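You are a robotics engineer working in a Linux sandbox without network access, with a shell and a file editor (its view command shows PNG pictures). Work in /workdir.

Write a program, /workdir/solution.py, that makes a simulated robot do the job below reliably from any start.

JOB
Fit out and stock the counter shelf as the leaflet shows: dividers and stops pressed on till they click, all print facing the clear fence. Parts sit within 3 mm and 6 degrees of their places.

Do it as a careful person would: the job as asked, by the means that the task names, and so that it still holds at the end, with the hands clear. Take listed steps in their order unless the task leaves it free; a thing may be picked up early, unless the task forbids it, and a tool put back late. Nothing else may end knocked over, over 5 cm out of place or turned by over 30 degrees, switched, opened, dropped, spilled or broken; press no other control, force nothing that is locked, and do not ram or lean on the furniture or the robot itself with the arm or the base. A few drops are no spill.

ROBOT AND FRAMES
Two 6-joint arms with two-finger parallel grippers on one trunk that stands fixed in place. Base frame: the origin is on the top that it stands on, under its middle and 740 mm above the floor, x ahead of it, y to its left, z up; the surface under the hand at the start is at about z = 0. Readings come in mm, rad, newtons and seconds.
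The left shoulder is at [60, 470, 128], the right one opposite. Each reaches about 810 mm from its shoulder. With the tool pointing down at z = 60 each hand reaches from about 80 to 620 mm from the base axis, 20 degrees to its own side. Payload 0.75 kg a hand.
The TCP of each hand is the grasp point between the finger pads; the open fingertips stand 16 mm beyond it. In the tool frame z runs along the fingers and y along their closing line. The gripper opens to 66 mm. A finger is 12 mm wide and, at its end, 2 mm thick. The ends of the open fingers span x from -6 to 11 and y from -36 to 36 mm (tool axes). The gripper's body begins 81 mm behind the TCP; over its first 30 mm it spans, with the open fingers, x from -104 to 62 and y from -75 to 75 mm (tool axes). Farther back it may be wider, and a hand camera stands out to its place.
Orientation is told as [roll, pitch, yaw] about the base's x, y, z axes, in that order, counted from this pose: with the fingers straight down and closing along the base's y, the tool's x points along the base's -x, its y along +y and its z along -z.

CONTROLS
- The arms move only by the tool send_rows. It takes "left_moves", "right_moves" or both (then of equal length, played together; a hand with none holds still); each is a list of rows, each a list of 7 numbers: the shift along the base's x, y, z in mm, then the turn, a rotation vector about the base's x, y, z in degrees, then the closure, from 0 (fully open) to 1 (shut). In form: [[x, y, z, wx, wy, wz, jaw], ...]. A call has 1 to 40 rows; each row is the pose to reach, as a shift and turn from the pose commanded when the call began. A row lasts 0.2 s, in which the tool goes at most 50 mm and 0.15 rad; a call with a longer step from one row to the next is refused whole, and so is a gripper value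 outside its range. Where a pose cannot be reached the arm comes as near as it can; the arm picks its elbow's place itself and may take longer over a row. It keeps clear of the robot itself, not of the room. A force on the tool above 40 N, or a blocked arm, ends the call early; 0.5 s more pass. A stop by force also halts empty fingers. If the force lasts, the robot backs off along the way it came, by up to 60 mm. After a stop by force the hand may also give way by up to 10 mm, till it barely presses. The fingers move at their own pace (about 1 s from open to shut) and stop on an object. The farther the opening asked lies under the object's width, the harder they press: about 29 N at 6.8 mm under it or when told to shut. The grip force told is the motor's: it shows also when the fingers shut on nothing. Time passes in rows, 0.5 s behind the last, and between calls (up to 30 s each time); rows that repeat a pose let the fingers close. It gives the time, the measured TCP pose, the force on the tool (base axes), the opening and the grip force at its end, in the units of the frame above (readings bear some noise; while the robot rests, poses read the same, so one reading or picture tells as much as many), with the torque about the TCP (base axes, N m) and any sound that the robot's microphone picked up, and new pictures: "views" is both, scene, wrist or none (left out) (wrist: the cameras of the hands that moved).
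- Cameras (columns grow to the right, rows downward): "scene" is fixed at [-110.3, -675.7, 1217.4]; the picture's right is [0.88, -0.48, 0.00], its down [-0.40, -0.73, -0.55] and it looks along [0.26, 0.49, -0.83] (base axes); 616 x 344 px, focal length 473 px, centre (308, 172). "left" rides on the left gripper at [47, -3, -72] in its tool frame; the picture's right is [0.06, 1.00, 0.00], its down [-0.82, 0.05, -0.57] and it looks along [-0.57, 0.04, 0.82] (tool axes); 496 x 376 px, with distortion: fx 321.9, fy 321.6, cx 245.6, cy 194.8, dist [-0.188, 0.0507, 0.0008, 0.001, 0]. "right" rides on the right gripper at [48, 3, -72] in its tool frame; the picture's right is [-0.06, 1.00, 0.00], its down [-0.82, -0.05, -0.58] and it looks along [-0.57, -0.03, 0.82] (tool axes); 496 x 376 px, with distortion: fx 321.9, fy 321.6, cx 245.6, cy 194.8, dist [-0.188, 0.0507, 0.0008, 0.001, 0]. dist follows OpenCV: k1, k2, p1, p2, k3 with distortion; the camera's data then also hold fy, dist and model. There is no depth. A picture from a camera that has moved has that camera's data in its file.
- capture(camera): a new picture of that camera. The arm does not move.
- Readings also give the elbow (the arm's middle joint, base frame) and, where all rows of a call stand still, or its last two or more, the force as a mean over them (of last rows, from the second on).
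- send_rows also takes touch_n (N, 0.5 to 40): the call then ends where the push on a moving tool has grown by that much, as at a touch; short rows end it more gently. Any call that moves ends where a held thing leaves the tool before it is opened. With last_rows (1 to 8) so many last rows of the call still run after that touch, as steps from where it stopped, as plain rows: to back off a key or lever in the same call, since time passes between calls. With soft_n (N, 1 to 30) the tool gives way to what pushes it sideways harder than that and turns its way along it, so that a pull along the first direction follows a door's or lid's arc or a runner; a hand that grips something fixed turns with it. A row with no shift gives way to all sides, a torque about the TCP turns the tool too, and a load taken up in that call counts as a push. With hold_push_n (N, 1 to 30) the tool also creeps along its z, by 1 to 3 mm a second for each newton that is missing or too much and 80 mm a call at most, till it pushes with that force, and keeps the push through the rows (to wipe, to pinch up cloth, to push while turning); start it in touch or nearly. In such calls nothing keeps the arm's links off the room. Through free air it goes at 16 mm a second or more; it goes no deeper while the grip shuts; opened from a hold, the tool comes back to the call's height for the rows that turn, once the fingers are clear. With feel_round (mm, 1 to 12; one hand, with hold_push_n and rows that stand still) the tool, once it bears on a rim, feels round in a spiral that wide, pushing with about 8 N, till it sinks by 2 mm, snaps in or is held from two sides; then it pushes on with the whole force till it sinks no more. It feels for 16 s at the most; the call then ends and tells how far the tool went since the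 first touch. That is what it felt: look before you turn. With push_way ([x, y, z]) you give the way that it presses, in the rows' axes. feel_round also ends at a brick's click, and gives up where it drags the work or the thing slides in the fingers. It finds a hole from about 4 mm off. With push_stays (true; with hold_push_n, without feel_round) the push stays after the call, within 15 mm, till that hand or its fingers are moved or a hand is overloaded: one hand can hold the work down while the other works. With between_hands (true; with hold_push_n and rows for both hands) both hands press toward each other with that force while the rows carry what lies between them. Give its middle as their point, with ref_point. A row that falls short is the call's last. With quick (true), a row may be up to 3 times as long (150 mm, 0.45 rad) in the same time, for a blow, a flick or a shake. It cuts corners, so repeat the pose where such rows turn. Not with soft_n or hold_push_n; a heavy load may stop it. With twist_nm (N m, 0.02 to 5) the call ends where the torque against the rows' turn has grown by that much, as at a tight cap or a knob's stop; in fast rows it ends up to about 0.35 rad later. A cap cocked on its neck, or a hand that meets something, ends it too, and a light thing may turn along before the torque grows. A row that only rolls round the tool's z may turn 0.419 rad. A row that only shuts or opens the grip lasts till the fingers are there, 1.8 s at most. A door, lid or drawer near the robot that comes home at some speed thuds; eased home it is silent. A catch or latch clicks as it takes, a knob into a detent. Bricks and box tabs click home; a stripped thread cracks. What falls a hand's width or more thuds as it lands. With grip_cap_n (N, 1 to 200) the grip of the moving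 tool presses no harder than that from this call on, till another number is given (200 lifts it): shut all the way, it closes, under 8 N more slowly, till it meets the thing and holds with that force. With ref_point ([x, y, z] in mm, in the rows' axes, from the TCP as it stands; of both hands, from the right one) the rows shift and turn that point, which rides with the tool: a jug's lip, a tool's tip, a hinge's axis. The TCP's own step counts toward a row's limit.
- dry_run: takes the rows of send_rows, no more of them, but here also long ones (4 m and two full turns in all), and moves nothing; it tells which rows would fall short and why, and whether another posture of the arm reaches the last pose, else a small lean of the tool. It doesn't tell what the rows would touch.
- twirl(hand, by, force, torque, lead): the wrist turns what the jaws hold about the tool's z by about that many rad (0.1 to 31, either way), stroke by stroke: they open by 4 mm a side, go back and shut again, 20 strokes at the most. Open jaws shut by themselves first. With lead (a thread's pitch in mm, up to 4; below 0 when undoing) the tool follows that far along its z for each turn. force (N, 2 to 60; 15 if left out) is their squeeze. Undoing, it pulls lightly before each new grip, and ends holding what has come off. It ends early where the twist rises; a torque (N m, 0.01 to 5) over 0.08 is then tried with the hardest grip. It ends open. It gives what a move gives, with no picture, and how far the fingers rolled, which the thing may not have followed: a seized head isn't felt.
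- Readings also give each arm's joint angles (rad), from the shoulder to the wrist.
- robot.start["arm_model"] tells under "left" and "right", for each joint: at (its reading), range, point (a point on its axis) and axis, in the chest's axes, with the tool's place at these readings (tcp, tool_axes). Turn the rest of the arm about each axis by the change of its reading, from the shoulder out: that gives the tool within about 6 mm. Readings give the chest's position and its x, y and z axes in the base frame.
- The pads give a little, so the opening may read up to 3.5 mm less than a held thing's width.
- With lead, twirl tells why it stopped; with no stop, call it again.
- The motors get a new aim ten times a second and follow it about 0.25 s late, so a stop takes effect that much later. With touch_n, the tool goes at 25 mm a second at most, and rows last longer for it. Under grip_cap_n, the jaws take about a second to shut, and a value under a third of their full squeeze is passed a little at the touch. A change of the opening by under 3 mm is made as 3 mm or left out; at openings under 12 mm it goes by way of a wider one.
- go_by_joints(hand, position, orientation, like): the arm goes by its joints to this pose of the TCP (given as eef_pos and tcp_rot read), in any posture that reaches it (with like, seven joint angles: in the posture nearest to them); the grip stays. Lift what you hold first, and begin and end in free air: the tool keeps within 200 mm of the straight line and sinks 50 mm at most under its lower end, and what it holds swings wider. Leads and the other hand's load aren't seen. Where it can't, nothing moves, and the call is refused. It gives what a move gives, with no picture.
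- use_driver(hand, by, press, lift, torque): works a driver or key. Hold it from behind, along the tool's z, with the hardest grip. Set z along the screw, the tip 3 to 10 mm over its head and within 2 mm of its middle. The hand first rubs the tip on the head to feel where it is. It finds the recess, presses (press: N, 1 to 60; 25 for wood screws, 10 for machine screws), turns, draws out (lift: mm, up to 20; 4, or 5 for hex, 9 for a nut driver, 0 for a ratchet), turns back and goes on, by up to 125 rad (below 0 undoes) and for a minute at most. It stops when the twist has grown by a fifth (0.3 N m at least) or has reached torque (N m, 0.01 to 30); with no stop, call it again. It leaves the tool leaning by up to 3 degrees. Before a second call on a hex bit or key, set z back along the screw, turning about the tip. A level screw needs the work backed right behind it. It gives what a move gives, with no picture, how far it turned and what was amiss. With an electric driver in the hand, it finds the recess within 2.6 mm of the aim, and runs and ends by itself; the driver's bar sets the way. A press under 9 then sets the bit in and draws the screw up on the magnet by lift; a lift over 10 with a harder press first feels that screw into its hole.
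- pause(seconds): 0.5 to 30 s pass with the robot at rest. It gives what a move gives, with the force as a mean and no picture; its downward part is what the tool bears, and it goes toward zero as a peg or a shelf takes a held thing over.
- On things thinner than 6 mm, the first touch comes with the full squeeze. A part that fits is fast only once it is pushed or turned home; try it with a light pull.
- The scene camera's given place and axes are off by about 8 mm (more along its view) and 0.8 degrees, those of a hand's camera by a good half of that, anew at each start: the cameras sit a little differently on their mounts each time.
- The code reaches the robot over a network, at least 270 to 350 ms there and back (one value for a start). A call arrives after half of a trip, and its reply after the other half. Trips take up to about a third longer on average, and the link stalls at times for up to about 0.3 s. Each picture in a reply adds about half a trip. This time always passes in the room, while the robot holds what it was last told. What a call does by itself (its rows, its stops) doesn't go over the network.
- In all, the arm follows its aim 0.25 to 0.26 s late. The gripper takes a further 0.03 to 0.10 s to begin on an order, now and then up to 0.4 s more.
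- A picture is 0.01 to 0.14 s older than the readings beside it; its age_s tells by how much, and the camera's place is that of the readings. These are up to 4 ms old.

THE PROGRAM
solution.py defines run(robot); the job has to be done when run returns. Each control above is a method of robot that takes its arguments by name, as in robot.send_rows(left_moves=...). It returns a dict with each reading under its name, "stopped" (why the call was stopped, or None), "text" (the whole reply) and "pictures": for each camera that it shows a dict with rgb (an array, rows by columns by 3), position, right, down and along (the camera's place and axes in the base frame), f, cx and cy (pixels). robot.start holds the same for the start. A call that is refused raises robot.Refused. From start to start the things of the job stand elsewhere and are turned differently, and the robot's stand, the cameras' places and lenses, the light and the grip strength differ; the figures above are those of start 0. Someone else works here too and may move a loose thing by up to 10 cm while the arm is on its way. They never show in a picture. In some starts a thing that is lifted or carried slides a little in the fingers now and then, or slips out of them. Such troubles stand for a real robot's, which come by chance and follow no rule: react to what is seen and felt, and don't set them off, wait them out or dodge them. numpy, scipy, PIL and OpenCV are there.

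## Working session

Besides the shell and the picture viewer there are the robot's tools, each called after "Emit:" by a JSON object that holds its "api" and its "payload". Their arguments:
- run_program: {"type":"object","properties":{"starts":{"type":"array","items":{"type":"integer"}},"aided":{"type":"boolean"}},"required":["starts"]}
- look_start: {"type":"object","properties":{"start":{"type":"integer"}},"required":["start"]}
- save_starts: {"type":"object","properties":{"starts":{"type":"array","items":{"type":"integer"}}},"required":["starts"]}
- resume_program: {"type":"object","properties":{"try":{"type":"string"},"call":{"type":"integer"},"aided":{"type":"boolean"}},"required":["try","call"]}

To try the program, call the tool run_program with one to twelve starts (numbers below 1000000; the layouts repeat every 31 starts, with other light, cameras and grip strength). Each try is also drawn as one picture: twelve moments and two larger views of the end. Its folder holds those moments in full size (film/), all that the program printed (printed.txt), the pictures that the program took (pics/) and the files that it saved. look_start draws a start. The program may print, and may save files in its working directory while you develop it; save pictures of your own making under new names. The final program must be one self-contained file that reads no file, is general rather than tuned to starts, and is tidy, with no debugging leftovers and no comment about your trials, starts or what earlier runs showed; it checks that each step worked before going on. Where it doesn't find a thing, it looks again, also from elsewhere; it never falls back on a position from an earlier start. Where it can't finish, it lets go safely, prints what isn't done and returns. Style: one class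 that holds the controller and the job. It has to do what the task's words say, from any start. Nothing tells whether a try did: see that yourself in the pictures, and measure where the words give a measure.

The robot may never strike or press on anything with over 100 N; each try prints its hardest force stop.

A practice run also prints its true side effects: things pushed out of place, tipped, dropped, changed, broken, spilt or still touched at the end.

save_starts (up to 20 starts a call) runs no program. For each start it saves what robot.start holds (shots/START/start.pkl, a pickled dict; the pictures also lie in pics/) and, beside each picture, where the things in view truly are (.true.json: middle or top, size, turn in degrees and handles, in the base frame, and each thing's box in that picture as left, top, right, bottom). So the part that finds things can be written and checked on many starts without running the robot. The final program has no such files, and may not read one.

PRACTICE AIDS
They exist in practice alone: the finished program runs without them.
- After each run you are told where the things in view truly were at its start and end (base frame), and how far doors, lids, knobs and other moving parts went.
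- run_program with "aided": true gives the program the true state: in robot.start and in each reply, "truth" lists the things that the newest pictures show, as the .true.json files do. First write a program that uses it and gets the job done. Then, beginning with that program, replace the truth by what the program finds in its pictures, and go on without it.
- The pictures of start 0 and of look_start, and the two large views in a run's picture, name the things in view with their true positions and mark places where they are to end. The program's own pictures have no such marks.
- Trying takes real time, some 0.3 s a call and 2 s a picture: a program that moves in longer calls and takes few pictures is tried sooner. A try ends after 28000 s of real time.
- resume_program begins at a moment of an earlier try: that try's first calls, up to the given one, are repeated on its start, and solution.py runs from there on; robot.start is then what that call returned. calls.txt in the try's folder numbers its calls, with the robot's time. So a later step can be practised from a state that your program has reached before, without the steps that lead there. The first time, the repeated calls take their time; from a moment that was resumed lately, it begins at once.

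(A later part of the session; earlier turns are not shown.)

```bash
cd /workdir && cat src/d_plan.py src/b_shapes.py
```

```text
# ---------------------------------------------------------------- grasps

# Where each part belongs, in the shelf's frame and in the leaflet's order.
PLACES = {
    'stop': [shift(x, STUD_Y, DECK) for x in STUDS],
    'divider': [shift(x, 0, DECK) @ about('z', 90) for x in RAILS],
    'fence': [shift(0, FENCE_Y, DECK)],
    **{kind: [shift(x, PACK_Y, DECK)] for kind, x in zip(PACK_SIZES, STUDS)},
    'header': [shift(0, HEADER_Y + .4, DECK)],
}
RACKED = {'fence': shift(0, -HOLDER_SLOTS, HOLDER_FLOOR), 'header': shift(0, HOLDER_SLOTS, HOLDER_FLOOR)}
STEPS = [('stop',), ('divider',), ('fence',), tuple(PACK_SIZES), ('header',)]

# The grip (N) for the packs: two hands together must not crush one.
GRIPS = {'green': 25, 'blue': 15, 'red': 25}

# For a part that stands: the fingertips' height on it and their places along it, the tool's greatest lean,
# the play on each side as they come down, and the heights over its seat at which it arrives and enters its place.
HOLDS = {
    'stop': Record(height=22, along=(0,), lean=30, play=9, hover=40, entry=8),
    'divider': Record(height=35, along=(0, 38), lean=45, play=9, hover=40, entry=8),
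    'fence': Record(height=23.5, along=(0, 30, 55, 65, 75, 85, 95, 105), lean=40, play=6, hover=65, entry=10),
    'header': Record(height=112, along=(0, 20, 40, 60), lean=35, play=10, hover=45, entry=20),
    'green': Record(height=47, along=(0, 12, 25), lean=60, play=10.5, hover=70, entry=11),
    'blue': Record(height=68, along=(0, 8), lean=60, play=10.5, hover=70, entry=11),
    'red': Record(height=54, along=(0, 10, 18), lean=60, play=10.5, hover=70, entry=11),
}
# The tries to enter a panel: the end that goes in first, and how far to its side it is aimed.
PANEL_TRIES = [(0, 0), (1, 0), (-1, 0), (1, 1.6), (-1, -1.6), (0, 0)]
RISE = 40.0
RELEASE = 10.0
DETOUR = 8.0
HARD = 24.0
DOUBT = 5.0
PATIENCE = 12
SHELF_LEEWAY = 43.0
SPARE_TRAVEL = np.array([.008, .05, .03, .05, .04, .1])
MEETING_TRAVEL = np.array([.1, .1, .1, .1, .1, .35])


def make_grasp(tips, lean, width, play, cost, rest=np.eye(4)):
    """A grasp on a part in this rest. The fingertips lie at the pose tips over the table and close along its y."""
    tips = inverse(rest) @ tips
    return Record(pose=tips @ about('y', lean) @ DOWN @ shift(*-TIP), tips=tips[:3, 3], width=width, rest=rest,
                  opening=min(width + 2 * play, FULL_OPENING), cost=cost + (lean / 15) ** 2, square=True)


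def by_cost(options):
    return sorted(options, key=lambda option: option.cost)


def standing_grasps(kind):
    hold, (a, b, _) = HOLDS[kind], SHAPES[kind].high
    places, leans = {side * x for x in hold.along for side in (1, -1)}, range(-hold.lean, hold.lean + 1, 5)
    ways = [(yaw, 2 * b if kind in PACK_SIZES else 3.5) for yaw in (0, 180)]
    grasps = [make_grasp(about('z', yaw) @ shift(x, 0, hold.height), lean, width, hold.play, (3 * x / a) ** 2)
              for (yaw, width), x, lean in itertools.product(ways, places, leans)]
    return by_cost(grasp for grasp in grasps if clearance(grasp.pose @ GRIPPER_BODY, SHAPES[kind].solids) > 8)


def pinches(rest, points, yaw, width, heights, slants=(0,), most=40):
    """Grasps with the fingertips low at these points of a thing in this rest, which close across the yaw."""
    return by_cost(make_grasp(shift(*apply(rest, point)[:2], height + 5.5 * np.sin(np.radians(abs(lean))))
                              @ about('z', yaw) @ about('x', slant) @ way, lean, width, 9,
                              ((slant - slants[0]) / 5) ** 2 + height - heights[0] + abs(point[0]) / 40, rest)
                   for point, height, slant, way, lean
                   in itertools.product(points, heights, slants, EITHER_WAY, range(-most, most + 1, 5)))


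def fallen_grasps(kind):
    """For each way in which a part can lie and yet be taken up: its grasps."""
    if kind not in PACK_SIZES:
        rest = lying(kind)
        return {'stop': [pinches(rest, [(0, 0, 7)], 90, 32, (3.5, 8), (0, 5, -5, 10, -10))],
                'divider': [pinches(rest, [(x, 4, 5.4) for x in (0, 32, -32)], 0, 10.8, (9.5,), (7, 0), 30)],
                'fence': [pinches(rest, [(x, 0, 17) for x in (0, 40, -40, 80, -80)], 0, 34, (.5,), most=20)],
                'header': []}[kind]
    (a, b, c), middle = PACK_SIZES[kind], [SHAPES[kind].middle]
    ways = [('y', 90, 0, b, a), ('y', -90, 0, b, a), ('x', 180, 0, b, c), ('x', 90, 90, a, b), ('x', -90, 90, a, b)]
    return [pinches(lying(kind, axis, degrees), middle, yaw, width, (top - 24, top - 16), (0, 8, -8))
            for axis, degrees, yaw, width, top in ways if width < FULL_OPENING - 10]


STANDING_GRASPS = {kind: standing_grasps(kind) for kind in HOLDS}
ALL_GRASPS = {kind: [STANDING_GRASPS[kind], *fallen_grasps(kind)] for kind in HOLDS}
ALL_GRASPS['shelf'] = [pinches(np.eye(4), [(x, 0, 0) for x in RAILS], 90, 5.5, (DECK + 3,), most=25)]


def stands(T):
    return T[2, 2] > .7


def grasps_at(kind, T):
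    """The grasps for a thing that stands or lies about like this."""
    return next((grasps for grasps in ALL_GRASPS[kind] if grasps[0].rest[2, :3] @ T[2, :3] > .7), [])


def skewed_grasps(kind, T):
    """Grasps that are turned about the upright against the part's faces: good enough to move it."""
    grasps = []
    for grasp, skew in itertools.product(grasps_at(kind, T), (10, -10, 20, -20, 30, -30)):
        skewed = twisted(shift(*grasp.tips), np.r_[NOWHERE, T[2, :3] * np.radians(skew)], grasp.pose)
        opening = min(grasp.opening + abs(skew), FULL_OPENING)
        if clearance(skewed @ gripper_solids(opening), SHAPES[kind].solids) > 2:
            grasps.append(Record(**{**vars(grasp), 'pose': skewed, 'opening': opening, 'square': False,
                                    'cost': grasp.cost + (skew / 7) ** 2}))
    return by_cost(grasps)


def loose_grasps(kind, T):
    """Grasps across any two faces of a part that lies askew, from any side but from below."""
    shape, grasps = SHAPES[kind], []
    rests = [np.eye(4), *[lying(kind, *way) for way in (('x', 90), ('x', -90), ('x', 180), ('y', 90), ('y', -90))]]
    for (middle, _, halves), k in itertools.product(zip(*box_parts(shape.solids)), range(3)):
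        spans = np.linspace(-1, 1, 5)[:, None] * np.maximum(0, halves - 12) * (np.arange(3) != k)
        points = middle + np.unique(np.round(list(itertools.product(*spans.T)) + NOWHERE, -1), axis=0)
        for point, degrees in itertools.product(points, range(0, 360, 15)) if halves[k] < 28 else ():
            tips = pose(np.roll(np.eye(3), k - 1, 0), point) @ about('y', degrees) @ shift(z=-4)
            steep, tool = T[2, :3] @ tips[:3, 2], tips @ DOWN @ shift(*-TIP)
            if steep > -.1 and clearance(tool @ gripper_solids(2 * halves[k] + 2), shape.solids) > .5:
                rest = max(rests, key=lambda rest: rest[2, :3] @ tips[:3, 2])
                cost = 12 * (1 - steep) + (norm(point - shape.middle) / 40) ** 2
                grasps += [make_grasp(rest @ tips @ way, 0, 2 * halves[k], 6, cost, rest) for way in EITHER_WAY]
    return by_cost(grasps)


def fit_to_insert(kind, grasp):
    """A part that has to click is pushed home only by a grasp over its middle."""
    return grasp.square and stands(grasp.rest) and (kind not in CLICKING or abs(grasp.tips[0]) < 10)


def held_grasp(grasp, in_hand):
    """The grasp as it has turned out, given the part's pose in the hand."""
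    return Record(**{**vars(grasp), 'pose': inverse(in_hand), 'tips': apply(inverse(in_hand), TIP), 'cost': 0.0})


def drawn_up(T, height):
    """The tool's pose, raised as steeply as the faces between its fingers allow."""
    return shift(*height * (unit(UP - T[2, 1] * T[:3, 1]) if abs(T[2, 1]) < .85 else -T[:3, 2])) @ T


def has_travel(arm, q, spare):
    """Whether each joint can still turn this far either way."""
    return (np.minimum(q - arm.limits[:, 0], arm.limits[:, 1] - q) >= spare).all()


def reaching_joints(arm, T, opening, solids, rise=RISE, room=2.5):
    """The joint angles at this pose if the tool can come straight down to it from that much higher, else None."""
    q = natural_joints(arm, T)
    if q is None or not has_travel(arm, q, SPARE_TRAVEL):
        return None
    lifts, fingers = np.array([drawn_up(T, z) for z in (0, rise / 2, rise)])[:, None], finger_solids(opening)
    body = arm_room(arm, GRIPPER_BODY, q, solids)
    free = (body.gap > 2 * room and body.height > 15 and clearance(lifts @ GRIPPER_BODY, solids) > 2 * room
            and lowest(T @ fingers) > -2.5 and clearance(lifts @ fingers, solids) > room)
    return q if free and solve_joints(arm, drawn_up(T, rise), q) is not None else None


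def cramped(arm, q):
    """Whether the gripper comes so near the robot's body that the robot may refuse the posture."""
    return q[2] > TIGHT_FOLD or clearance(forward(arm, q)[0] @ gripper_solids(FULL_OPENING), TRUNK) < 20


def strain(q):
    """The cost of working near the end of the shoulder's swing."""
    return max(0, (q[0] - WIDEST_SWING + .045) / .01) ** 2


def pinched(in_hand, grasp):
    """The part's pose in the hand once the shut fingers have squared and centred it."""
    way = in_hand[:3, :3] @ np.round(grasp.pose[:3, 1])
    tips = apply(in_hand, grasp.tips)
    return rigid(shift(tips[0], 0, tips[2]) @ pose(turn(np.cross(way, (0, 1, 0)))) @ shift(*-tips) @ in_hand)


def can_share(giver, taker):
    """Whether both grippers find room on the part."""
    if clearance(giver.grasp.pose @ GRIPPER_BODY, taker.grasp.pose @ GRIPPER_BODY) < 20:
        return False
    coming = [taker.grasp.pose @ shift(z=-back) @ gripper_solids(taker.grasp.opening) for back in (0, RISE)]
    return clearance(coming, giver.grasp.pose @ gripper_solids(giver.grasp.width + RELEASE)) > 5


def meeting_poses(kind, giver, taker, solids):
    """Poses in the air at which a part can pass from one hold (hand and grasp) to the other."""
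    holds = (giver, taker)
    tips = (giver.grasp.tips + taker.grasp.tips) / 2
    wrists = [apply(hold.grasp.pose, (0, 0, -200)) - tips for hold in holds]
    across = unit(wrists[0] - wrists[1]) * SIDE[giver.hand.name]
    ahead = unit(np.cross(across, wrists[0] + wrists[1]))
    upright = inverse(pose(np.c_[ahead, across, np.cross(ahead, across)], tips))
    for (x, y, z), yaw, pitch in MEETINGS:
        T = shift(x, y, z) @ about('z', yaw) @ about('y', pitch) @ upright
        if lowest(solids_of(kind, T)) < FLOOR + 12 or clearance(solids_of(kind, T), solids) < 40:
            continue
        postures = [natural_joints(hold.hand.arm, T @ hold.grasp.pose) for hold in holds]
        if all(q is not None and abs(q[3]) < 1.35 and has_travel(hold.hand.arm, q, MEETING_TRAVEL)
               and solve_joints(hold.hand.arm, T @ hold.grasp.pose @ shift(z=-2 * RISE), q) is not None
               and (room := arm_room(hold.hand.arm, gripper_solids(hold.grasp.opening), q, solids)).gap > 40
               and room.height > FLOOR for hold, q in zip(holds, postures)):
            yield T


MEETINGS = [((x, y, z), yaw, pitch) for z in (140, 190, 240, 290) for yaw in (0, 25, -25) for pitch in (0, -20)
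            for x in (300, 370, 230) for y in (0, 60, -60)]


# ---------------------------------------------------------------- where to look from

SURVEY = [(240, -30, 0), (450, -8, 0), (450, 22, 0), (240, 25, 0), (320, -15, -150), (330, 40, -70), (450, 48, 0),
          (460, 66, -70), (460, 72, 0), (430, 72, 85), (320, 50, 150), (240, 72, 35), (260, 62, 0)]
SECOND_SURVEY = [(340, -40, 50), (440, 5, 60), (340, 10, 0), (440, 35, -50), (440, 40, 130), (340, 55, 20),
                 (450, 70, 150), (340, 72, -110), (220, 45, 100), (220, 0, -90)]
SHELF_VIEWS = [(0, 42, 400), (35, 55, 330), (70, 65, 300), (130, 75, 290), (0, 70, 290), (-30, 50, 330),
               (-70, 60, 320), (-130, 75, 290)]
OUTLOOKS = list(itertools.product(range(0, 360, 20), ((70, 240), (50, 230), (32, 230), (60, 320), (40, 310), (25, 320),
                                                      (50, 420), (32, 420))))
ROUGH_VIEW = np.array([12, 12, 10, .045, .045, .05])
TRUE_VIEW = np.array([2.5, 2.5, 2.5, .008, .008, .008])
IN_HAND = np.array([4, .4, 4, .012, .08, .012])
IN_OTHER_HAND = np.array([5, 5, 5, .05, .05, .05])
PANEL_IN_HAND = np.array([10, .6, 5, .02, .12, .012])
PANEL_EDGE_ON = np.array([1, 5, 1, .05, .01, .05])
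IN_SLOT = np.array([1, 5, 1, .003, .003, .02])
ON_TABLE = np.array([7, 7, 2, .01, .01, .08])
ON_SHELF = np.array([2.5, 2.5, .5, .01, .01, .04])
NEAR_GUESS = np.array([3, 3, 3, .03, .03, .03])
LEAST_SCORE = .4
FINE = np.array([.5, .5, 1.5, .012, .012, .006])
FAIR = np.array([1.5, 1.5, 1.5, .03, .03, .025])
STANDING = np.array([.7, .7, 1.7, .03, .03, .015])
FREE = (50, 50, 50, .3, .3, .3)
WIDE = (24, 12, 6, 3, 2)


def spread_at(kind, T):
    """How far a thing at this pose may be from it: one that isn't flat on the table may also slant otherwise."""
    flat = max(abs(rest[2, :3] @ T[2, :3]) for rest in RESTS[kind]) > .9993 and lowest(solids_of(kind, T)) < 6
    return ON_TABLE if flat else ASKEW


def spun(kind, T, axis, degrees):
    """A box's pose after a turn about one of its own axes, with its bottom as high as before."""
    after = T @ shift(*SHAPES[kind].middle) @ about(axis, degrees) @ shift(*-SHAPES[kind].middle)
    return shift(z=lowest(solids_of(kind, T)) - lowest(solids_of(kind, after))) @ after


def nearest_alike(kind, T, before):
    """Of the poses at which a thing looks as at T, the one that can be grasped and is turned least from before."""
    poses = [T, *[spun(kind, T, axis, 180) for axis in ('z' if kind in CLICKING else 'xyz') if kind in PLACES]]
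    return max(poses, key=lambda each: np.trace(each[:3, :3].T @ before[:3, :3])
               + 5 * (kind in PLACES and bool(grasps_at(kind, each))))


def look_alikes(kind, T):
    """The poses, a quarter turn from T, at which a pack has nearly the same outline."""
    sizes = PACK_SIZES.get(kind, ())
    return [spun(kind, T, axis, 90) for k, axis in enumerate('xyz') if sizes and abs(sizes[k - 1] - sizes[k - 2]) < 8]


def tipped(kind, seat, end, inset):
    """A panel's seat, tipped so that the corner at this end (1 or -1; 0 for none) is lowest and inset in its slot."""
    half = SHAPES[kind].high[0]
    return seat @ shift(end * (half - inset)) @ pose(turn((0, 5 * end / half, 0))) @ shift(-end * half)


def make_way(thing, cost=np.inf, first=None, last=None, spot=None):
    """How a thing is moved: from the first hold to the last, which may be the other hand's, or to a spot."""
    return Record(thing=thing, cost=cost, first=first, last=last, spot=spot)


def cheapest(options):
    return min(options, key=lambda option: option.cost, default=make_way(None))


def make_thing(kind, base=None, T=np.eye(4)):
    """A thing whose pose is given on its base: a hand, another thing, or None for the table."""
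    return Record(kind=kind, base=base, pose=T, lost=base is None, print_known=kind not in PRINTED, home=False,
                  trail=[], searches=0)


# ---------------------------------------------------------------- shapes
# A shape holds its boxes and samples of its edges. Each sample is a row: point, tangent, the
# normals of its two faces, the way to its brighter side (zero if unknown) and a weight.

UP = np.array([0, 0, 1.0])
NOWHERE = np.zeros(3)


def edge(a, b, normals, spacing, bright=NOWHERE, weight=1.0):
    a, b = np.array(a, float), np.array(b, float)
    count = max(1, round(norm(b - a) / spacing))
    return [np.r_[a + (b - a) * (k + .5) / count, (b - a) / norm(b - a), normals[0], normals[1], bright, weight]
            for k in range(count)]


def rectangle(x, y, a, b, z):
    return [(x - a, y - b, z), (x + a, y - b, z), (x + a, y + b, z), (x - a, y + b, z)]


def loft(rings, spacing, weights=1.0, lit=None):
    """Edges of the convex solid through rings of corners; lit is its 'cap' or 'band' if that is bright."""
    rings = np.array(rings, float)
    count, corners = rings.shape[:2]
    weights = np.broadcast_to(weights, count)

    def normal(*face):
        v = np.cross(face, np.roll(face, -1, 0)).sum(0)
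        return v / norm(v) * np.sign(v @ (np.mean(face, 0) - rings.mean((0, 1))))

    faces = [[normal(*rings[0])] * corners]
    faces += [[normal(a[k - 1], a[k], b[k], b[k - 1]) for k in range(corners)] for a, b in zip(rings, rings[1:])]
    faces += [[normal(*rings[-1])] * corners]
    rows = []
    for r, k in itertools.product(range(count), range(corners)):
        below, above, bright = faces[r][k], faces[r + 1][k], NOWHERE
        if lit == 'cap' and r == count - 1:
            bright = -below * (1, 1, 0)
        if lit == 'band' and max(below[2], above[2]) > .7:
            bright = -below if r == 0 else -above
        rows += edge(rings[r, k - 1], rings[r, k], (below, above), spacing, bright, weights[r])
        if r < count - 1:
            beside = faces[r + 1][(k + 1) % corners]
            if above @ beside < .5 and norm(rings[r + 1, k] - rings[r, k]) > 2.7:
                rows += edge(rings[r, k], rings[r + 1, k], (above, beside), spacing, NOWHERE, weights[r])
    return rows


def block(x, y, a, b, z0, z1, spacing, weights=1.0):
    rows = loft([rectangle(x, y, a, b, z0), rectangle(x, y, a, b, z1)], spacing, weights)
    return rows, [((x - a, y - b, z0), (x + a, y + b, z1))]


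def strip(a, b, top):
    """A long, low panel. Its short ends alone tell where it is along its length, so they are sampled closely."""
    (wide, boxes), (close, _) = [block(0, 0, a, b, 0, top, spacing) for spacing in (4, 1.5)]
    return [row for row in wide if abs(row[5]) < .9] + [row for row in close if abs(row[5]) > .9], boxes


def slot(y, a, b, z0, z1, inner_a, inner_b, spacing):
    rows, boxes = block(0, y, a, b, z0, z1, spacing, (.5, 1))
    rim = np.array(rectangle(0, y, inner_a, inner_b, z1))
    for k in range(4):
        rows += edge(rim[k - 1], rim[k], (UP, UP), spacing, np.cross(rim[k] - rim[k - 1], UP))
    return rows, boxes


def peg(x, y, a, b, spacing):
    rings = [rectangle(x, y, a, b, DECK), rectangle(x, y, a, b, PEG_TOP - 2.4),
             rectangle(x, y, a - .9, b - .9, PEG_TOP)]
    return loft(rings, spacing, (.4, .6, 1), 'cap'), [((x - a, y - b, DECK), (x + a, y + b, PEG_TOP - 2.4))]


def blade(a, z0, z1, radius, spacing, lit=None):
    """An upright plate, 3 mm thick, with rounded upper corners."""
    arc = [(a - radius * (1 - np.cos(t)), z1 - radius * (1 - np.sin(t))) for t in np.linspace(0, np.pi / 2, 5)]
    outline = [(-a, z0), (a, z0)] + arc + [(-x, z) for x, z in arc[::-1]]
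    rows = loft([[(x, y, z) for x, z in outline] for y in (-1.5, 1.5)], spacing, 1.0, lit)
    return rows, [((-a, -1.5, z0), (a, 1.5, z1 - radius)), ((-a + .6 * radius, -1.5, z0), (a - .6 * radius, 1.5, z1))]


def shape_from(rows, solids):
    corners = np.vstack([apply(box, [(-1, -1, -1), (1, 1, 1)]) for box in solids] or [rows[:, :3]])
    return Record(rows=rows, points=rows[:, :3], tangents=rows[:, 3:6], normals=(rows[:, 6:9], rows[:, 9:12]),
                  bright=rows[:, 12:15], weights=rows[:, 15], solids=np.array(solids), colour=None,
                  low=corners.min(0), high=corners.max(0), middle=(corners.min(0) + corners.max(0)) / 2)


def make_shape(*pieces):
    return shape_from(np.array([row for piece in pieces for row in piece[0]]),
                      [solid(np.eye(4), *box) for piece in pieces for box in piece[1]])


def joined(shape, part, T):
    """The shape with a part added at this pose."""
    vectors = part.rows[:, 3:15].reshape(-1, 4, 3) @ T[:3, :3].T
    rows = np.c_[apply(T, part.points), vectors.reshape(-1, 12), part.weights / 2]
    return shape_from(np.vstack([shape.rows, rows]), [*shape.solids, *T @ part.solids])


def finger_edges(opening):
    rows, back = [], (-UP, -UP)
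    for side in (1, -1):
        far, near = np.array([[-1.9, side * (opening / 2 + .55), TIP[2]], [8.26, side * (opening / 2 + 1.5), TIP[2]]])
        outer, inner = np.array([5, side * 10.95, -25]), np.array([-12.55, side * 3.45, -35])
        rows += edge(near + .08 * outer, near + outer, back, 1.5, (1, 0, 0))
        rows += edge(far + .06 * inner, far + inner, back, 1.5, (0, -side, 0))
        rows += edge(far + (1.5, 0, 0), far + (9.5, 0, 0), back, 1.3, (0, -side, 0))
    return make_shape((rows, []))


# The shelf's frame: x along it, y from the fence back to the header, z up from the table.
DECK, PEG_TOP = 18.0, 26.0
RAILS = (-133.0, -24.3, 44.3, 133.0)
STUDS, STUD_Y = (-78.6, 10.0, 88.7), .8
FENCE_Y, HEADER_Y, PACK_Y = -64.1, 66.4, -32.5
# The holder's frame: x along it, y from its fence to its header, z up from the table.
HOLDER_FLOOR, HOLDER_SLOTS = 8.0, 24.0
PACK_SIZES = {'green': (90, 45, 68), 'blue': (50, 45, 90), 'red': (70, 45, 75)}
PRINTED, CLICKING, PANELS = (*PACK_SIZES, 'header'), ('stop', 'divider'), ('fence', 'header')

SHAPES = {
    'shelf': make_shape(block(0, 0, 148.2, 78.2, 3, DECK, 5, (.3, 1)),
                        slot(FENCE_Y, 139.7, 6.4, DECK, 28, 136, 2.95, 5),
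                        slot(HEADER_Y, 94.4, 6.4, DECK, 38, 90.9, 2.8, 5),
                        *[peg(x, 0, 2.85, 45, 4) for x in RAILS],
                        *[peg(x, STUD_Y, 11.8, 4.15, 3) for x in STUDS]),
    'holder': make_shape(block(0, 0, 144.8, 37.3, 0, HOLDER_FLOOR, 5, (.4, 1)),
                         block(0, -HOLDER_SLOTS, 140.5, 7, HOLDER_FLOOR, 24.4, 5),
                         block(0, HOLDER_SLOTS, 95.5, 7, HOLDER_FLOOR, 24.4, 5)),
    'stop': make_shape(block(0, 0, 16, 8.2, 0, 11, 2), blade(16, 11, 42, 8, 2)),
    'divider': make_shape(block(0, 0, 48.9, 7, 0, 10.8, 3, .7), blade(54, 10.8, 55, 12.2, 3, 'band')),
    'fence': make_shape(strip(135, 1.9, 34)),
    'header': make_shape(block(0, 0, 90, 2, 0, 135, 4)),
    **{kind: make_shape(block(0, 0, a / 2 - .22, b / 2 - .22, 0, c - .3, 3, (.5, 1)))
       for kind, (a, b, c) in PACK_SIZES.items()},
}
# Other things' edges show through the clear fence and beside it, so its own are told by its colour.
SHAPES['fence'].colour = 'fence'


def solids_of(kind, T):
    return list(T @ SHAPES[kind].solids)


def lying(kind, axis='x', degrees=90):
    """The pose, over the origin, in which a part lies once it has tipped that far; a foot props its blade up."""
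    _, foot, top = SHAPES[kind].high
    slant = np.degrees(np.arctan((foot - 1.5) / (top - 11))) if kind in CLICKING and axis == 'x' else 0
    T = about(axis, degrees + slant * np.sin(np.radians(degrees))) @ shift(*-SHAPES[kind].middle)
    return shift(z=-lowest(solids_of(kind, T))) @ T


# The poses that look different in which a thing can rest on the table; it stands in the first.
RESTS = {'shelf': [np.eye(4)], 'holder': [np.eye(4)],
         **{kind: [np.eye(4), lying(kind)] for kind in (*CLICKING, *PANELS)},
         **{kind: [np.eye(4), lying(kind), lying(kind, 'y')] for kind in PACK_SIZES}}
```

```bash
cd /workdir && cat src/c_xhunt.py; ./dig.sh 061 16 170
```

```text
# ---------------------------------------------------------------- the hunt for a thing that may lie in any way

DIRECTIONS = np.arange(8) * np.pi / 8
STRAY = 110.0
ASKEW = np.array([5, 5, 5, .08, .08, .08])
CHANCE = np.random.default_rng(0)


def line_strength(view, way):
    """How sharp an edge runs this way through each pixel, and which pixels lie on an edge's crest."""
    along = np.array([np.cos(way), np.sin(way)])
    x, y = np.meshgrid(*[np.arange(-7, 8)] * 2)
    kernel = np.exp(-.5 * ((x * along[0] + y * along[1]) / 3.5) ** 2 - .5 * ((y * along[0] - x * along[1]) / .6) ** 2)
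    du, dv = slopes(view)
    rise = np.float32(dv * along[0] - du * along[1])
    size = np.sqrt((cv2.filter2D(rise - cv2.GaussianBlur(rise, (0, 0), 3), -1, kernel / kernel.sum()) ** 2).mean(2))
    plain = (cv2.filter2D(rise, -1, kernel) ** 2).mean(2)
    beside = [np.roll(plain, (round(side * along[0]), round(-side * along[1])), (0, 1)) for side in (1.2, -1.2)]
    return size, (plain >= np.maximum(*beside)) & (plain > (.8 * size * kernel.sum()) ** 2)


def wooden(view):
    return cv2.morphologyEx(coloured(view, 'holder'), cv2.MORPH_CLOSE, np.ones((5, 5)))


def strange_edges(view, known, colour):
    """For each direction, each pixel's distance from an edge that runs that way and is none of a known thing."""
    explained = np.uint8(view.covered | (cv2.erode(wooden(view), np.ones((5, 5))) > 0))
    fitting = cv2.dilate(cv2.erode(coloured(view, colour), np.ones((3, 3))), np.ones((7, 7))) > 0 if colour else True
    for shape, T, blockers in known:
        index = visible_samples(view, shape, T, blockers)
        ends = [project(view, apply(T, shape.points[index] + s * shape.tangents[index]))[0] for s in (-3, 3)]
        cv2.polylines(explained, list(np.int32(np.round(np.stack(ends, 1)))), False, 1, 4)
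    sizes, ridges = map(np.array, zip(*[line_strength(view, way) for way in DIRECTIONS]))
    least = np.maximum(.8 * sizes.max(0), max(.004, 3.8 * np.median(sizes[:, explained == 0])))
    return np.array([cv2.distanceTransform(np.uint8(~edges), cv2.DIST_L2, 3)
                     for edges in ridges & (sizes > least) & (explained == 0) & fitting])


def edge_gains(distances, width):
    """How much nearer to an edge each pixel lies than its surroundings do."""
    near = np.exp(-.5 * np.minimum(distances / width, 9) ** 2)
    gains = np.array([each - cv2.GaussianBlur(each, (0, 0), 10 + 2 * width) for each in near])
    gains[:, [0, -1]] = gains[:, :, [0, -1]] = 0
    return gains


def edge_scores(views, gains, rows, R, p):
    """For many poses at once: what the edge samples gain in the views."""
    scores = np.zeros(len(p))
    for part in np.array_split(np.arange(len(p)), 1 + len(p) // 500):
        points, tangents = [rows[:, k:k + 3] @ R[part].transpose(0, 2, 1) for k in (0, 3)]
        points += p[part, None]
        for view, gain in zip(views, gains):
            eyes = np.einsum('ij,ijk->ik', view.pose[:3, 3] - p[part], R[part])
            facing = np.maximum(*[eyes @ rows[:, k:k + 3].T - (rows[:, :3] * rows[:, k:k + 3]).sum(1) for k in (6, 9)])
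            pixels = project(view, points)[0]
            along = project(view, points + tangents)[0] - pixels
            way = np.int32(np.arctan2(along[..., 1], along[..., 0]) / DIRECTIONS[1] + 16.5) % len(DIRECTIONS)
            u, v = np.int32(np.clip(pixels + .5, 0, np.array(gain.shape[:0:-1]) - 1)).transpose(2, 0, 1)
            scores[part] += (gain[way, v, u] * (facing > 0)).sum(1)
    return scores


def cells_round(spot, size):
    """Places on the table round the spot, and the odds that a thing has strayed to each."""
    cells = plan_cells(spot - 2.5 * STRAY, spot + 2.5 * STRAY + 1, 0, size).reshape(-1, 3)
    odds = np.exp(-.5 * (np.linalg.norm(cells - spot, axis=1) / STRAY) ** 2)
    return cells, odds / odds.sum()


def shows_wood(views, kind, T):
    """Whether the holder's colour fills most of the place that a part at this pose would cover."""
    points = apply(T, CHANCE.uniform(SHAPES[kind].low, SHAPES[kind].high, (80, 3)))
    shown = [sample(wooden(view), project(view, points)[0])[in_sight(view, points)] for view in views]
    return np.concatenate(shown + [[0]]).mean() > .65


def scattered_poses(kind, spot, solids, raised, count):
    """Turns and middles of a thing round the spot: at rest on the table, or raised and aslant near the solids."""
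    (cells, odds), shape = cells_round(spot, 8), SHAPES[kind]
    middles, axes, halves = box_parts(solids)
    way = np.einsum('ijk,jkl->ijl', (cells[:, None] - middles) * (1, 1, 0), axes)
    beside = (np.abs(way) < halves + .4 * norm(shape.high - shape.low)).all(2)
    heights = np.minimum((beside * (middles[:, 2] + halves[:, 2])).max(1), 75) * raised
    odds = odds * (1e-6 + (heights > 0))
    index, rests = CHANCE.choice(len(cells), count, p=odds / odds.sum()), CHANCE.choice(RESTS[kind], count)
    slants = CHANCE.normal(size=(count, 3)) * (.3, .3, 0) * raised * CHANCE.random((count, 1))
    R = (Rotation.from_rotvec(slants) * Rotation.from_rotvec(CHANCE.uniform(0, 2 * np.pi, (count, 1)) * UP)).as_matrix()
    z = rests[:, 2, :3] @ shape.middle + rests[:, 2, 3] + heights[index] * CHANCE.random(count)
    return R @ rests[:, :3, :3], cells[index] + z[:, None] * UP


def climb(kind, views, distances, R, p, raised):
    """Lets the best of the poses climb by random moves to ones that lie better on the edges; the best come first."""
    shape = SHAPES[kind]
    rows = shape.rows[np.linspace(0, len(shape.rows) - 1, 60).astype(int)]
    rows[:, :3] -= shape.middle
    freedom = np.array([1, 1, raised, raised, raised, 1]) * np.repeat([1.3, 3.2 / (shape.high - shape.low).max()], 3)
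    for width, keep, tries in ((6, 1000, 1), (6, 700, 12), (5, 400, 16), (4, 200, 24), (3, 120, 30), (2, 100, 40)):
        gains = [edge_gains(each, width) for each in distances]
        for _ in range(1 + 2 * (tries > 1)):
            moves = CHANCE.normal(size=(len(p) * tries, 6)) * CHANCE.random((len(p) * tries, 1)) * width * freedom
            moves[::tries] = 0
            R = Rotation.from_rotvec(moves[:, 3:]).as_matrix() @ np.repeat(R, tries, 0)
            p = np.repeat(p, tries, 0) + moves[:, :3]
            scores = edge_scores(views, gains, rows, R, p).reshape(-1, tries)
            best = np.argsort(-scores.max(1))[:keep]
            R, p = R[best * tries + scores.argmax(1)[best]], p[best * tries + scores.argmax(1)[best]]
    return [pose(turned, middle) @ shift(*-shape.middle) for turned, middle in zip(R, p)]


def hunt(kind, shape, views, spot, known, solids):
    """Fits of a thing that stands or lies anyhow round the spot, by the edges that nothing else explains."""
    def borne(T, slack):
        return abs(min(lowest(T @ shape.solids), clearance(T @ shape.solids, solids))) < slack

    distances, fits = [strange_edges(view, known, shape.colour) for view in views], []
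    for raised in (False, True)[:1 + (kind in PLACES)]:
        tried = []
        for T in climb(kind, views, distances, *scattered_poses(kind, spot, solids, raised, 100000), raised):
            if len(tried) < 10 and borne(T, 10) and all(pose_gap(T, other) > 12 for other in tried):
                tried.append(T)
                frame = shift(*apply(T, SHAPES[kind].middle))
                fit = fit_shape(views, shape, T, frame, ASKEW if raised else RESTING, (5, 3, 2), solids)
                fit.worth = fit.score * fit.count ** .3 * (1 - .05 * raised)
                if borne(fit.pose, 4.5) and (kind == 'holder' or not shows_wood(views, kind, fit.pose)):
                    fits.append(fit)
    return sorted(fits, key=lambda fit: -fit.worth)
## 061_start195: st:l8H st:l8H st:r9H 
DROP stop row 9 of 13 thud 0.0 [([146, -96, 6], -99, 101), ([261, -139, 39], -90, 0), ([485, 53, 16], 5, 90)]
send left False test drop thud [ 1.8 -0.2 1.5] #160
TROUBLE the left hand has not got through
hunt hunt59.pkl stop [319.1 24.9 0. ] 36s [([478, 52, 21], 0, (0.3), 355), ([479, 53, 21], 0, (0.28), 304), ([477, 57, 22], 0, (0.26), 354)] TRUE [([146, -96, 6], 101), (
TROUBLE a stop was not found
hunt hunt70.pkl stop [232.1 -30.2 0. ] 47s [([223, -55, 31], 102, (0.21), 487)] TRUE [([261, -60, 39], 0), ([261, -139, 39], 0)]
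TROUBLE a stop was not found
register(view119 shelf) -> False 0.79/15
hunt hunt118.pkl stop [388.9 141.6 0. ] 54s [([243, 230, 34], 41, (0.38), 332), ([210, 232, 25], 130, (0.37), 234), ([481, 49, 19], 0, (0.3), 347)] TRUE [([485, 53, 16], 
TROUBLE a stop was not found
hunt hunt121.pkl stop [242. 58.5 0. ] 51s [([224, 92, 45], 17, (0.33), 480), ([222, 92, 45], 20, (0.31), 539), ([289, 99, 27], 103, (0.19), 407)] TRUE [([261, -60, 39], 0
TROUBLE a stop was not found
register(view125 shelf) -> False 0.00/0
register(view126 shelf) -> False 0.81/11
hunt hunt124.pkl stop [443.8 244.5 0. ] 54s [([439, 459, 5], 101, (0.4), 295), ([439, 486, 5], 102, (0.32), 313), ([439, 449, 24], 0, (0.3), 345)] TRUE [([485, 53, 16], 9
TROUBLE a stop was not found
## 061_start196: st:l8H st:l8H st:l8H st:l8H di:r0 di:l8S di:r0 di:l0 di:l8S di:r0 di:r8H fe:r10 fe:r9H gr:r0 gr:r11H re:r0 bl:r0 bl:r0 re:r5 he:r1 
DROP stop row 8 of 14 thud 0.0 [([497, 196, 6], 89, 101), ([524, 173, 9], 89, 103), ([405, 256, 6], 170, 101)]
send left False test drop thud [0.6 0.1 2.2] #116
TROUBLE the left hand has not got through
register(view50 shelf) -> False 0.79/26
hunt hunt50.pkl stop [317.5 20.6 0. ] 45s [([517, 176, 9], 101, (0.64), 246), ([517, 176, 9], 101, (0.63), 248), ([517, 176, 8], 101, (0.63), 246)] TRUE []
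DROP divider row 19 of 30 thud 0.0 [([326, -195, 21], -8, 136), ([218, 130, 28], -109, 0), ([362, 170, 28], -126, 0)]
send right False test drop thud [2.2 3.5 1.5] #293
TROUBLE the right hand has not got through
hunt hunt80.pkl divider [257.3 -80.9 0. ] 54s [([320, -193, 23], 136, (0.8), 511), ([320, -193, 23], 136, (0.8), 511), ([320, -193, 23], 136, (0.8), 511)] TRUE [([326, -1
DROP fence row 4 of 12 None 0.0 [([392, -204, 49], -81, 96)]
send right False test drop None [2. 1.3 0.3] #506
TROUBLE the right hand has not got through
hunt hunt116.pkl fence [ 290.8 -100.5 0. ] 64s [([385, -202, 50], 84, (0.46), 537), ([385, -202, 50], 95, (0.46), 537), ([385, -202, 50], 96, (0.44), 538)] TRUE [([391, -
refit fence v119l 0.21/165 [ 11.3 4.6 -20.5] [-0.8 -4. 2.7] FAILED
DROP green row 21 of 35 None 0.0 [([349, -120, 45], -51, 90)]
send right False test drop None [2.1 3.4 0.3] #652
## 061_start197: st:l8H st:l8H st:l8H st:l8H di:l20H di:l20H di:l12H di:l0 di:l2 di:l8H fe:r10 
DROP stop row 3 of 30 thud 0.0 [([430, 344, 6], 29, 101), ([395, 300, 6], -132, 101), ([262, 417, 6], 135, 101)]
send left False test drop thud [-1.6 0.3 -0.2] #132
TROUBLE the left hand has not got through
register(view52 shelf) -> False 0.68/39
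register(view53 shelf) -> False 0.00/0
hunt hunt51.pkl stop [406.1 349.3 0. ] 44s [([434, 347, 4], 101, (0.59), 437), ([434, 346, 9], 108, (0.52), 449), ([432, 339, 9], 99, (0.38), 457)] TRUE [([430, 344, 6], 
DROP divider row 3 of 18 thud 0.0 [([117, 79, 28], -73, 0), ([154, 186, 28], -102, 0), ([268, 251, 28], -113, 0), ([297, 354, 5], 93, 97)]
send left False test drop thud [-2.5 2. -0.8] #330
TROUBLE the left hand has not got through
register(view83 shelf) -> False 0.71/84
hunt hunt81.pkl divider [289.7 244.3 0. ] 51s [([300, 359, 4], 96, (0.45), 520), ([296, 326, 26], 1, (0.25), 589), ([297, 326, 26], 1, (0.23), 588)] TRUE [([154, 186, 28]
refit divider v88r 0.34/167 [-1.5 5.1 -2.6] [-0.1 1.1 -3.2] FAILED
TROUBLE the held divider is not seen
TROUBLE a divider was not found
register(view151 shelf) -> False 0.75/39
register(view153 shelf) -> False 0.00/0
## 061_start198: st:l10S st:l12H st:l13H st:l21H 
send left False None None [ 1. -2.2 2.8] OOR #69
DROP stop row 6 of 14 None 0.0 [([515, 44, 6], 107, 101), ([370, 227, 6], -43, 101), ([485, 143, 6], 45, 101)]
send left False test drop None [-1.4 2.3 0. ] #156
TROUBLE the left hand has not got through
register(view54 shelf) -> False 0.66/96
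hunt hunt54.pkl stop [324.8 82.6 0. ] 42s [([263, 100, 35], 23, (0.25), 534), ([264, 91, 33], 45, (0.23), 491), ([268, 124, 4], 102, (0.14), 486)] TRUE [([515, 44, 6], 10
TROUBLE there is no way to bring the stop to its place
register(view65 shelf) -> False 0.00/0
register(view67 shelf) -> False 0.00/0
hunt hunt65.pkl stop [513.9 43.9 0. ] 43s [([512, 44, 8], 101, (0.65), 313), ([512, 44, 8], 101, (0.64), 312), ([522, 45, 4], 102, (0.22), 364)] TRUE [([515, 44, 6], 101)
register(view70 shelf) -> False 0.00/0
register(view71 shelf) -> False 0.79/22
hunt hunt69.pkl stop [374.7 313. 0. ] 33s [([369, 229, 7], 100, (0.67), 362), ([369, 229, 7], 100, (0.67), 362), ([369, 229, 8], 100, (0.69), 361)] TRUE [([370, 227, 6], 
TROUBLE there is no way to bring the stop to its place
register(view73 shelf) -> False 0.00/0
hunt hunt73.pkl stop [361.6 199.4 0. ] 56s [([370, 229, 8], 101, (0.59), 362), ([370, 229, 8], 101, (0.59), 362), ([370, 229, 7], 98, (0.58), 365)] TRUE [([515, 44, 6], 1
## 061_start199: st:l8H st:l8H st:l8H st:l8H di:l5 di:l5 di:l0 di:l8H di:l0 fe:r10 
DROP stop row 2 of 14 None 0.0 [([368, 248, 6], -115, 101), ([372, 274, 14], -134, 75), ([500, 221, 6], 118, 101)]
send left False test drop None [-2.4 2. -0.4] #133
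TROUBLE the left hand has not got through
register(view52 shelf) -> False 0.00/0
register(view54 shelf) -> False 0.87/78
hunt hunt52.pkl stop [397.1 197.8 0. ] 40s [([375, 275, 15], 72, (0.56), 478), ([375, 275, 15], 72, (0.56), 468), ([375, 275, 15], 72, (0.56), 455)] TRUE [([368, 248, 6],
enter(right [-79 1 18] 0) -> False
DROP divider row 8 of 13 None 0.0 [([120, 37, 46], 157, 0), ([278, 92, 26], 67, 98), ([211, 278, 28], -92, 0), ([366, -65, 46], 157, 0)]
send left False test drop None [ 1.9 -3.7 -0.9] #411
TROUBLE the left hand has not got through
hunt hunt94.pkl divider [280.7 -3.2 0. ] 50s [([281, 92, 26], 97, (0.72), 509), ([281, 92, 26], 97, (0.72), 508), ([281, 92, 26], 97, (0.71), 508)] TRUE [([120, 37, 46], 
DROP fence row 3 of 14 None 0.0 [([425, -132, 2], -92, 90)]
send right False test drop None [-0.5 -0.7 0.4] #517
TROUBLE the right hand has not got through
hunt hunt114.pkl fence [ 330.4 -109.3 0. ] 53s [([428, -134, 3], 89, (0.69), 419), ([428, -134, 3], 90, (0.69), 419), ([428, -134, 3], 89, (0.69), 441)] TRUE [([425, -132
TROUBLE there is no way to bring the fence to its place
## 061_start200: st:l8H st:l8H st:l9H 
DROP stop row 8 of 14 thud 0.0 [([404, 275, 6], -180, 101), ([422, 187, 16], 37, 90), ([170, -34, 39], -144, 0)]
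send left False test drop thud [ 2.2 -2.4 -0.3] #172
TROUBLE the left hand has not got through
hunt hunt62.pkl stop [341.5 42.2 0. ] 36s [([416, 171, 19], 0, (0.33), 358), ([424, 179, 19], 1, (0.31), 337), ([423, 179, 19], 0, (0.3), 358)] TRUE [([422, 187, 16], 90)
TROUBLE a stop was not found
hunt hunt73.pkl stop [360.4 43.3 0. ] 42s [([423, -110, 21], 0, (0.32), 353), ([423, -110, 21], 0, (0.32), 352), ([417, 171, 20], 1, (0.35), 181)] TRUE [([305, 65, 39], 0
TROUBLE a stop was not found
hunt hunt122.pkl stop [285.6 101.8 0. ] 58s [([412, 178, 20], 0, (0.33), 353), ([414, 182, 17], 0, (0.3), 353), ([414, 182, 17], 0, (0.3), 354)] TRUE [([305, 65, 39], 0),
TROUBLE a stop was not found
hunt hunt125.pkl stop [286.3 84.1 0. ] 49s [([415, 180, 22], 0, (0.32), 333), ([415, 180, 22], 0, (0.32), 333), ([418, 182, 18], 0, (0.31), 300)] TRUE [([305, 65, 39], 0)
TROUBLE a stop was not found
register(view129 shelf) -> False 0.00/0
hunt hunt128.pkl stop [436.3 301.4 0. ] 55s [([422, 191, 18], 0, (0.34), 290), ([422, 189, 17], 0, (0.35), 268), ([422, 191, 18], 0, (0.34), 290)] TRUE [([422, 187, 16], 
TROUBLE a stop was not found
register(view178 shelf) -> False 0.74/31
hunt hunt177.pkl stop [468. 242.7 0. ] 55s [([425, 186, 18], 0, (0.32), 506), ([425, 186, 18], 0, (0.31), 506), ([425, 186, 18], 0, (0.31), 506)] TRUE [([422, 187, 16], 9
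## 061_start201: st:l10H st:l10H st:l12H 
DROP stop row 13 of 40 thud 0.0 [([99, -37, 6], -30, 101), ([380, 131, 6], 180, 101), ([311, 298, 6], 83, 101)]
send left False test drop thud [ 0.8 -0.5 -0.7] #169
TROUBLE the left hand has not got through
register(view52 shelf) -> False 0.86/35
hunt hunt52.pkl stop [382.6 176.7 0. ] 37s [([386, 129, 7], 101, (0.77), 373), ([386, 128, 7], 100, (0.78), 358), ([386, 128, 7], 100, (0.78), 356)] TRUE [([380, 131, 6],
TROUBLE there is no way to bring the stop to its place
hunt hunt72.pkl stop [366.4 151.2 0. ] 41s [([385, 129, 9], 101, (0.75), 384), ([385, 129, 9], 100, (0.75), 385), ([385, 129, 9], 101, (0.75), 387)] TRUE [([353, 29, 39],
TROUBLE there is no way to bring the stop to its place
hunt hunt76.pkl stop [385.2 129. 0. ] 53s [([385, 129, 8], 101, (0.75), 383), ([385, 129, 8], 101, (0.75), 383), ([385, 129, 9], 100, (0.76), 383)] TRUE [([353, 29, 39], 
TROUBLE there is no way to bring the stop to its place
hunt hunt80.pkl stop [385.5 128.8 0. ] 39s [([385, 129, 8], 101, (0.77), 383), ([385, 129, 8], 100, (0.78), 383), ([385, 129, 8], 100, (0.78), 383)] TRUE [([353, 29, 39],
TROUBLE there is no way to bring the stop to its place
hunt hunt84.pkl stop [384.6 129.4 0. ] 58s [([385, 129, 9], 101, (0.78), 384), ([385, 129, 9], 101, (0.77), 384), ([385, 129, 9], 100, (0.78), 386)] TRUE [([353, 29, 39],
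TROUBLE there is no way to bring the stop to its place
hunt hunt88.pkl stop [385.2 128.8 0. ] 57s [([385, 129, 8], 101, (0.77), 383), ([385, 129, 8], 100, (0.78), 383), ([385, 129, 8], 100, (0.77), 383)] TRUE [([353, 29, 39],
TROUBLE there is no way to bring the stop to its place
## 061_start202: st:l8H st:l8H st:l9H 
DROP stop row 21 of 35 None 0.0 [([180, 197, 16], -17, 90), ([495, 38, 6], -122, 101), ([399, 221, 6], -120, 101)]
send right False test drop None [-0.6 -2.4 0.2] #135
TROUBLE the right hand has not got through
hunt hunt54.pkl stop [224.9 -24.3 0. ] 48s [([184, 201, 5], 101, (0.41), 152), ([176, 197, 20], 0, (0.27), 188), ([163, 203, 22], 0, (0.23), 178)] TRUE []
TROUBLE a stop was not found
hunt hunt73.pkl stop [396.3 40.3 0. ] 39s [] TRUE [([319, 58, 39], 0)]
TROUBLE a stop was not found
refit stop v119l 0.24/140 [ -5.2 -11.3 1.4] [ 0.1 0. -8.3] FAILED
TROUBLE a stop was not found
hunt hunt120.pkl stop [437.5 79. 0. ] 46s [] TRUE [([319, 58, 39], 0)]
TROUBLE a stop was not found
hunt hunt123.pkl stop [276.6 11.2 0. ] 52s [([179, 199, 19], 0, (0.27), 277), ([179, 199, 19], 0, (0.27), 279), ([179, 199, 19], 0, (0.27), 278)] TRUE [([180, 197, 16], 9
TROUBLE a stop was not found
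register(view128 shelf) -> False 0.76/65
hunt hunt126.pkl stop [493. -88.3 0. ] 51s [([743, -22, 5], 102, (0.63), 73), ([743, -22, 5], 102, (0.6), 74), ([539, -143, 21], 0, (0.23), 205)] TRUE []
refit stop v129r 0.22/149 [14.3 -1.8 0. ] [ 0.1 0.4 -1. ] FAILED
## 061_start203: st:l8H st:l8H st:l8H st:l13H di:l8S di:r0 di:l8S di:r0 di:l0 di:l0 fe:r14H fe:r9H gr:r0 gr:r0 re:r0 re:r0 bl:l12S bl:l8H he:r0 
DROP stop row 16 of 31 thud 0.0 [([506, 45, 6], 15, 101), ([474, 11, 6], -40, 101), ([188, -155, 39], -131, 0)]
send left False test drop thud [ 3.2 -3. 0.5] #163
TROUBLE the left hand has not got through
hunt hunt58.pkl stop [359.6 24.4 0. ] 47s [([483, 7, 11], 101, (0.75), 415), ([483, 7, 11], 101, (0.75), 416), ([483, 7, 12], 101, (0.76), 414)] TRUE [([506, 45, 6], 101)
refit stop v72l 0.31/92 [-0.4 -1.9 1.8] [-0.7 -0.6 -1.2] FAILED
DROP divider row 3 of 9 thud 0.0 [([262, 88, 28], -76, 0), ([252, 156, 28], -84, 0), ([252, 193, 28], -89, 0), ([329, 281, 28], -58, 0)]
send left False test drop thud [-0.1 -0.8 1.1] #284
TROUBLE the left hand has not got through
hunt hunt80.pkl divider [237.1 72.6 0. ] 34s [([269, 87, 27], 0, (0.68), 644), ([269, 87, 27], 0, (0.68), 644), ([269, 87, 27], 0, (0.68), 644)] TRUE [([262, 88, 28], 0),
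DROP fence row 5 of 12 None 0.0 [([406, -182, 7], -89, 104)]
send right False test drop None [-2.3 -3.1 -0.1] #455
TROUBLE the right hand has not got through
hunt hunt110.pkl fence [361.3 -70.3 0. ] 31s [([409, -186, 4], 87, (0.45), 505), ([409, -186, 4], 92, (0.45), 505), ([408, -141, 7], 104, (0.46), 518)] TRUE [([406, -182,
refit fence v113r 0.34/187 [2.2 2.6 1.9] [ 0.1 -0.6 1. ] FAILED
push_home(left [ 0 -64 18] ) -> False
DROP green row 4 of 11 thud 0.0 [([355, -222, 34], -173, 0)]
## 061_start204: st:l8H st:l8H st:l8H st:l8H di:l20H di:l0 di:l0 di:l0 di:l2 fe:r10 fe:r9H gr:r0 bl:r0 bl:r0 re:r0 
refit red v49r 0.27/189 [ 7. 0.5 -1.8] [-0.3 0.1 13.2] alt[0.27, 0.26]FAILED
refit red v70r 0.33/186 [-16.4 -10.9 1.2] [-90.5 6.1 -2.9] alt[0.19, 0.33]FAILED
DROP stop row 2 of 14 None 0.0 [([309, 247, 6], -144, 101), ([232, 192, 6], 86, 101), ([326, 362, 6], -33, 101)]
send left False test drop None [-1.2 1.2 0.2] #181
TROUBLE the left hand has not got through
register(view74 shelf) -> False 0.00/0
hunt hunt74.pkl stop [309.3 226.3 0. ] 49s [([325, 364, 7], 101, (0.61), 442), ([318, 361, 8], 102, (0.31), 390), ([333, 380, 19], 0, (0.24), 527)] TRUE [([309, 247, 6], 
DROP divider row 13 of 31 thud 0.0 [([134, 204, 28], -83, 0), ([260, -133, 46], 90, 0), ([299, 236, 28], -15, 0), ([162, 336, 28], -79, 0)]
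send left False test drop thud [-1.4 1.5 -0.7] #480
TROUBLE the left hand has not got through
register(view113 shelf) -> False 0.78/53
hunt hunt112.pkl divider [295.2 240.5 0. ] 54s [([295, 237, 27], 0, (0.7), 710), ([295, 237, 27], 0, (0.7), 710), ([295, 237, 27], 0, (0.7), 707)] TRUE [([134, 204, 28], 
DROP fence row 6 of 10 None 0.0 [([252, -48, 75], -92, 90)]
send right False test drop None [ 0.3 -0.4 0.4] #590
TROUBLE the right hand has not got through
hunt hunt134.pkl fence [216.5 -20.6 0. ] 61s [([246, -47, 77], 90, (0.8), 559), ([246, -47, 77], 89, (0.8), 555), ([246, -47, 77], 90, (0.79), 526)] TRUE [([252, -48, 75]
```

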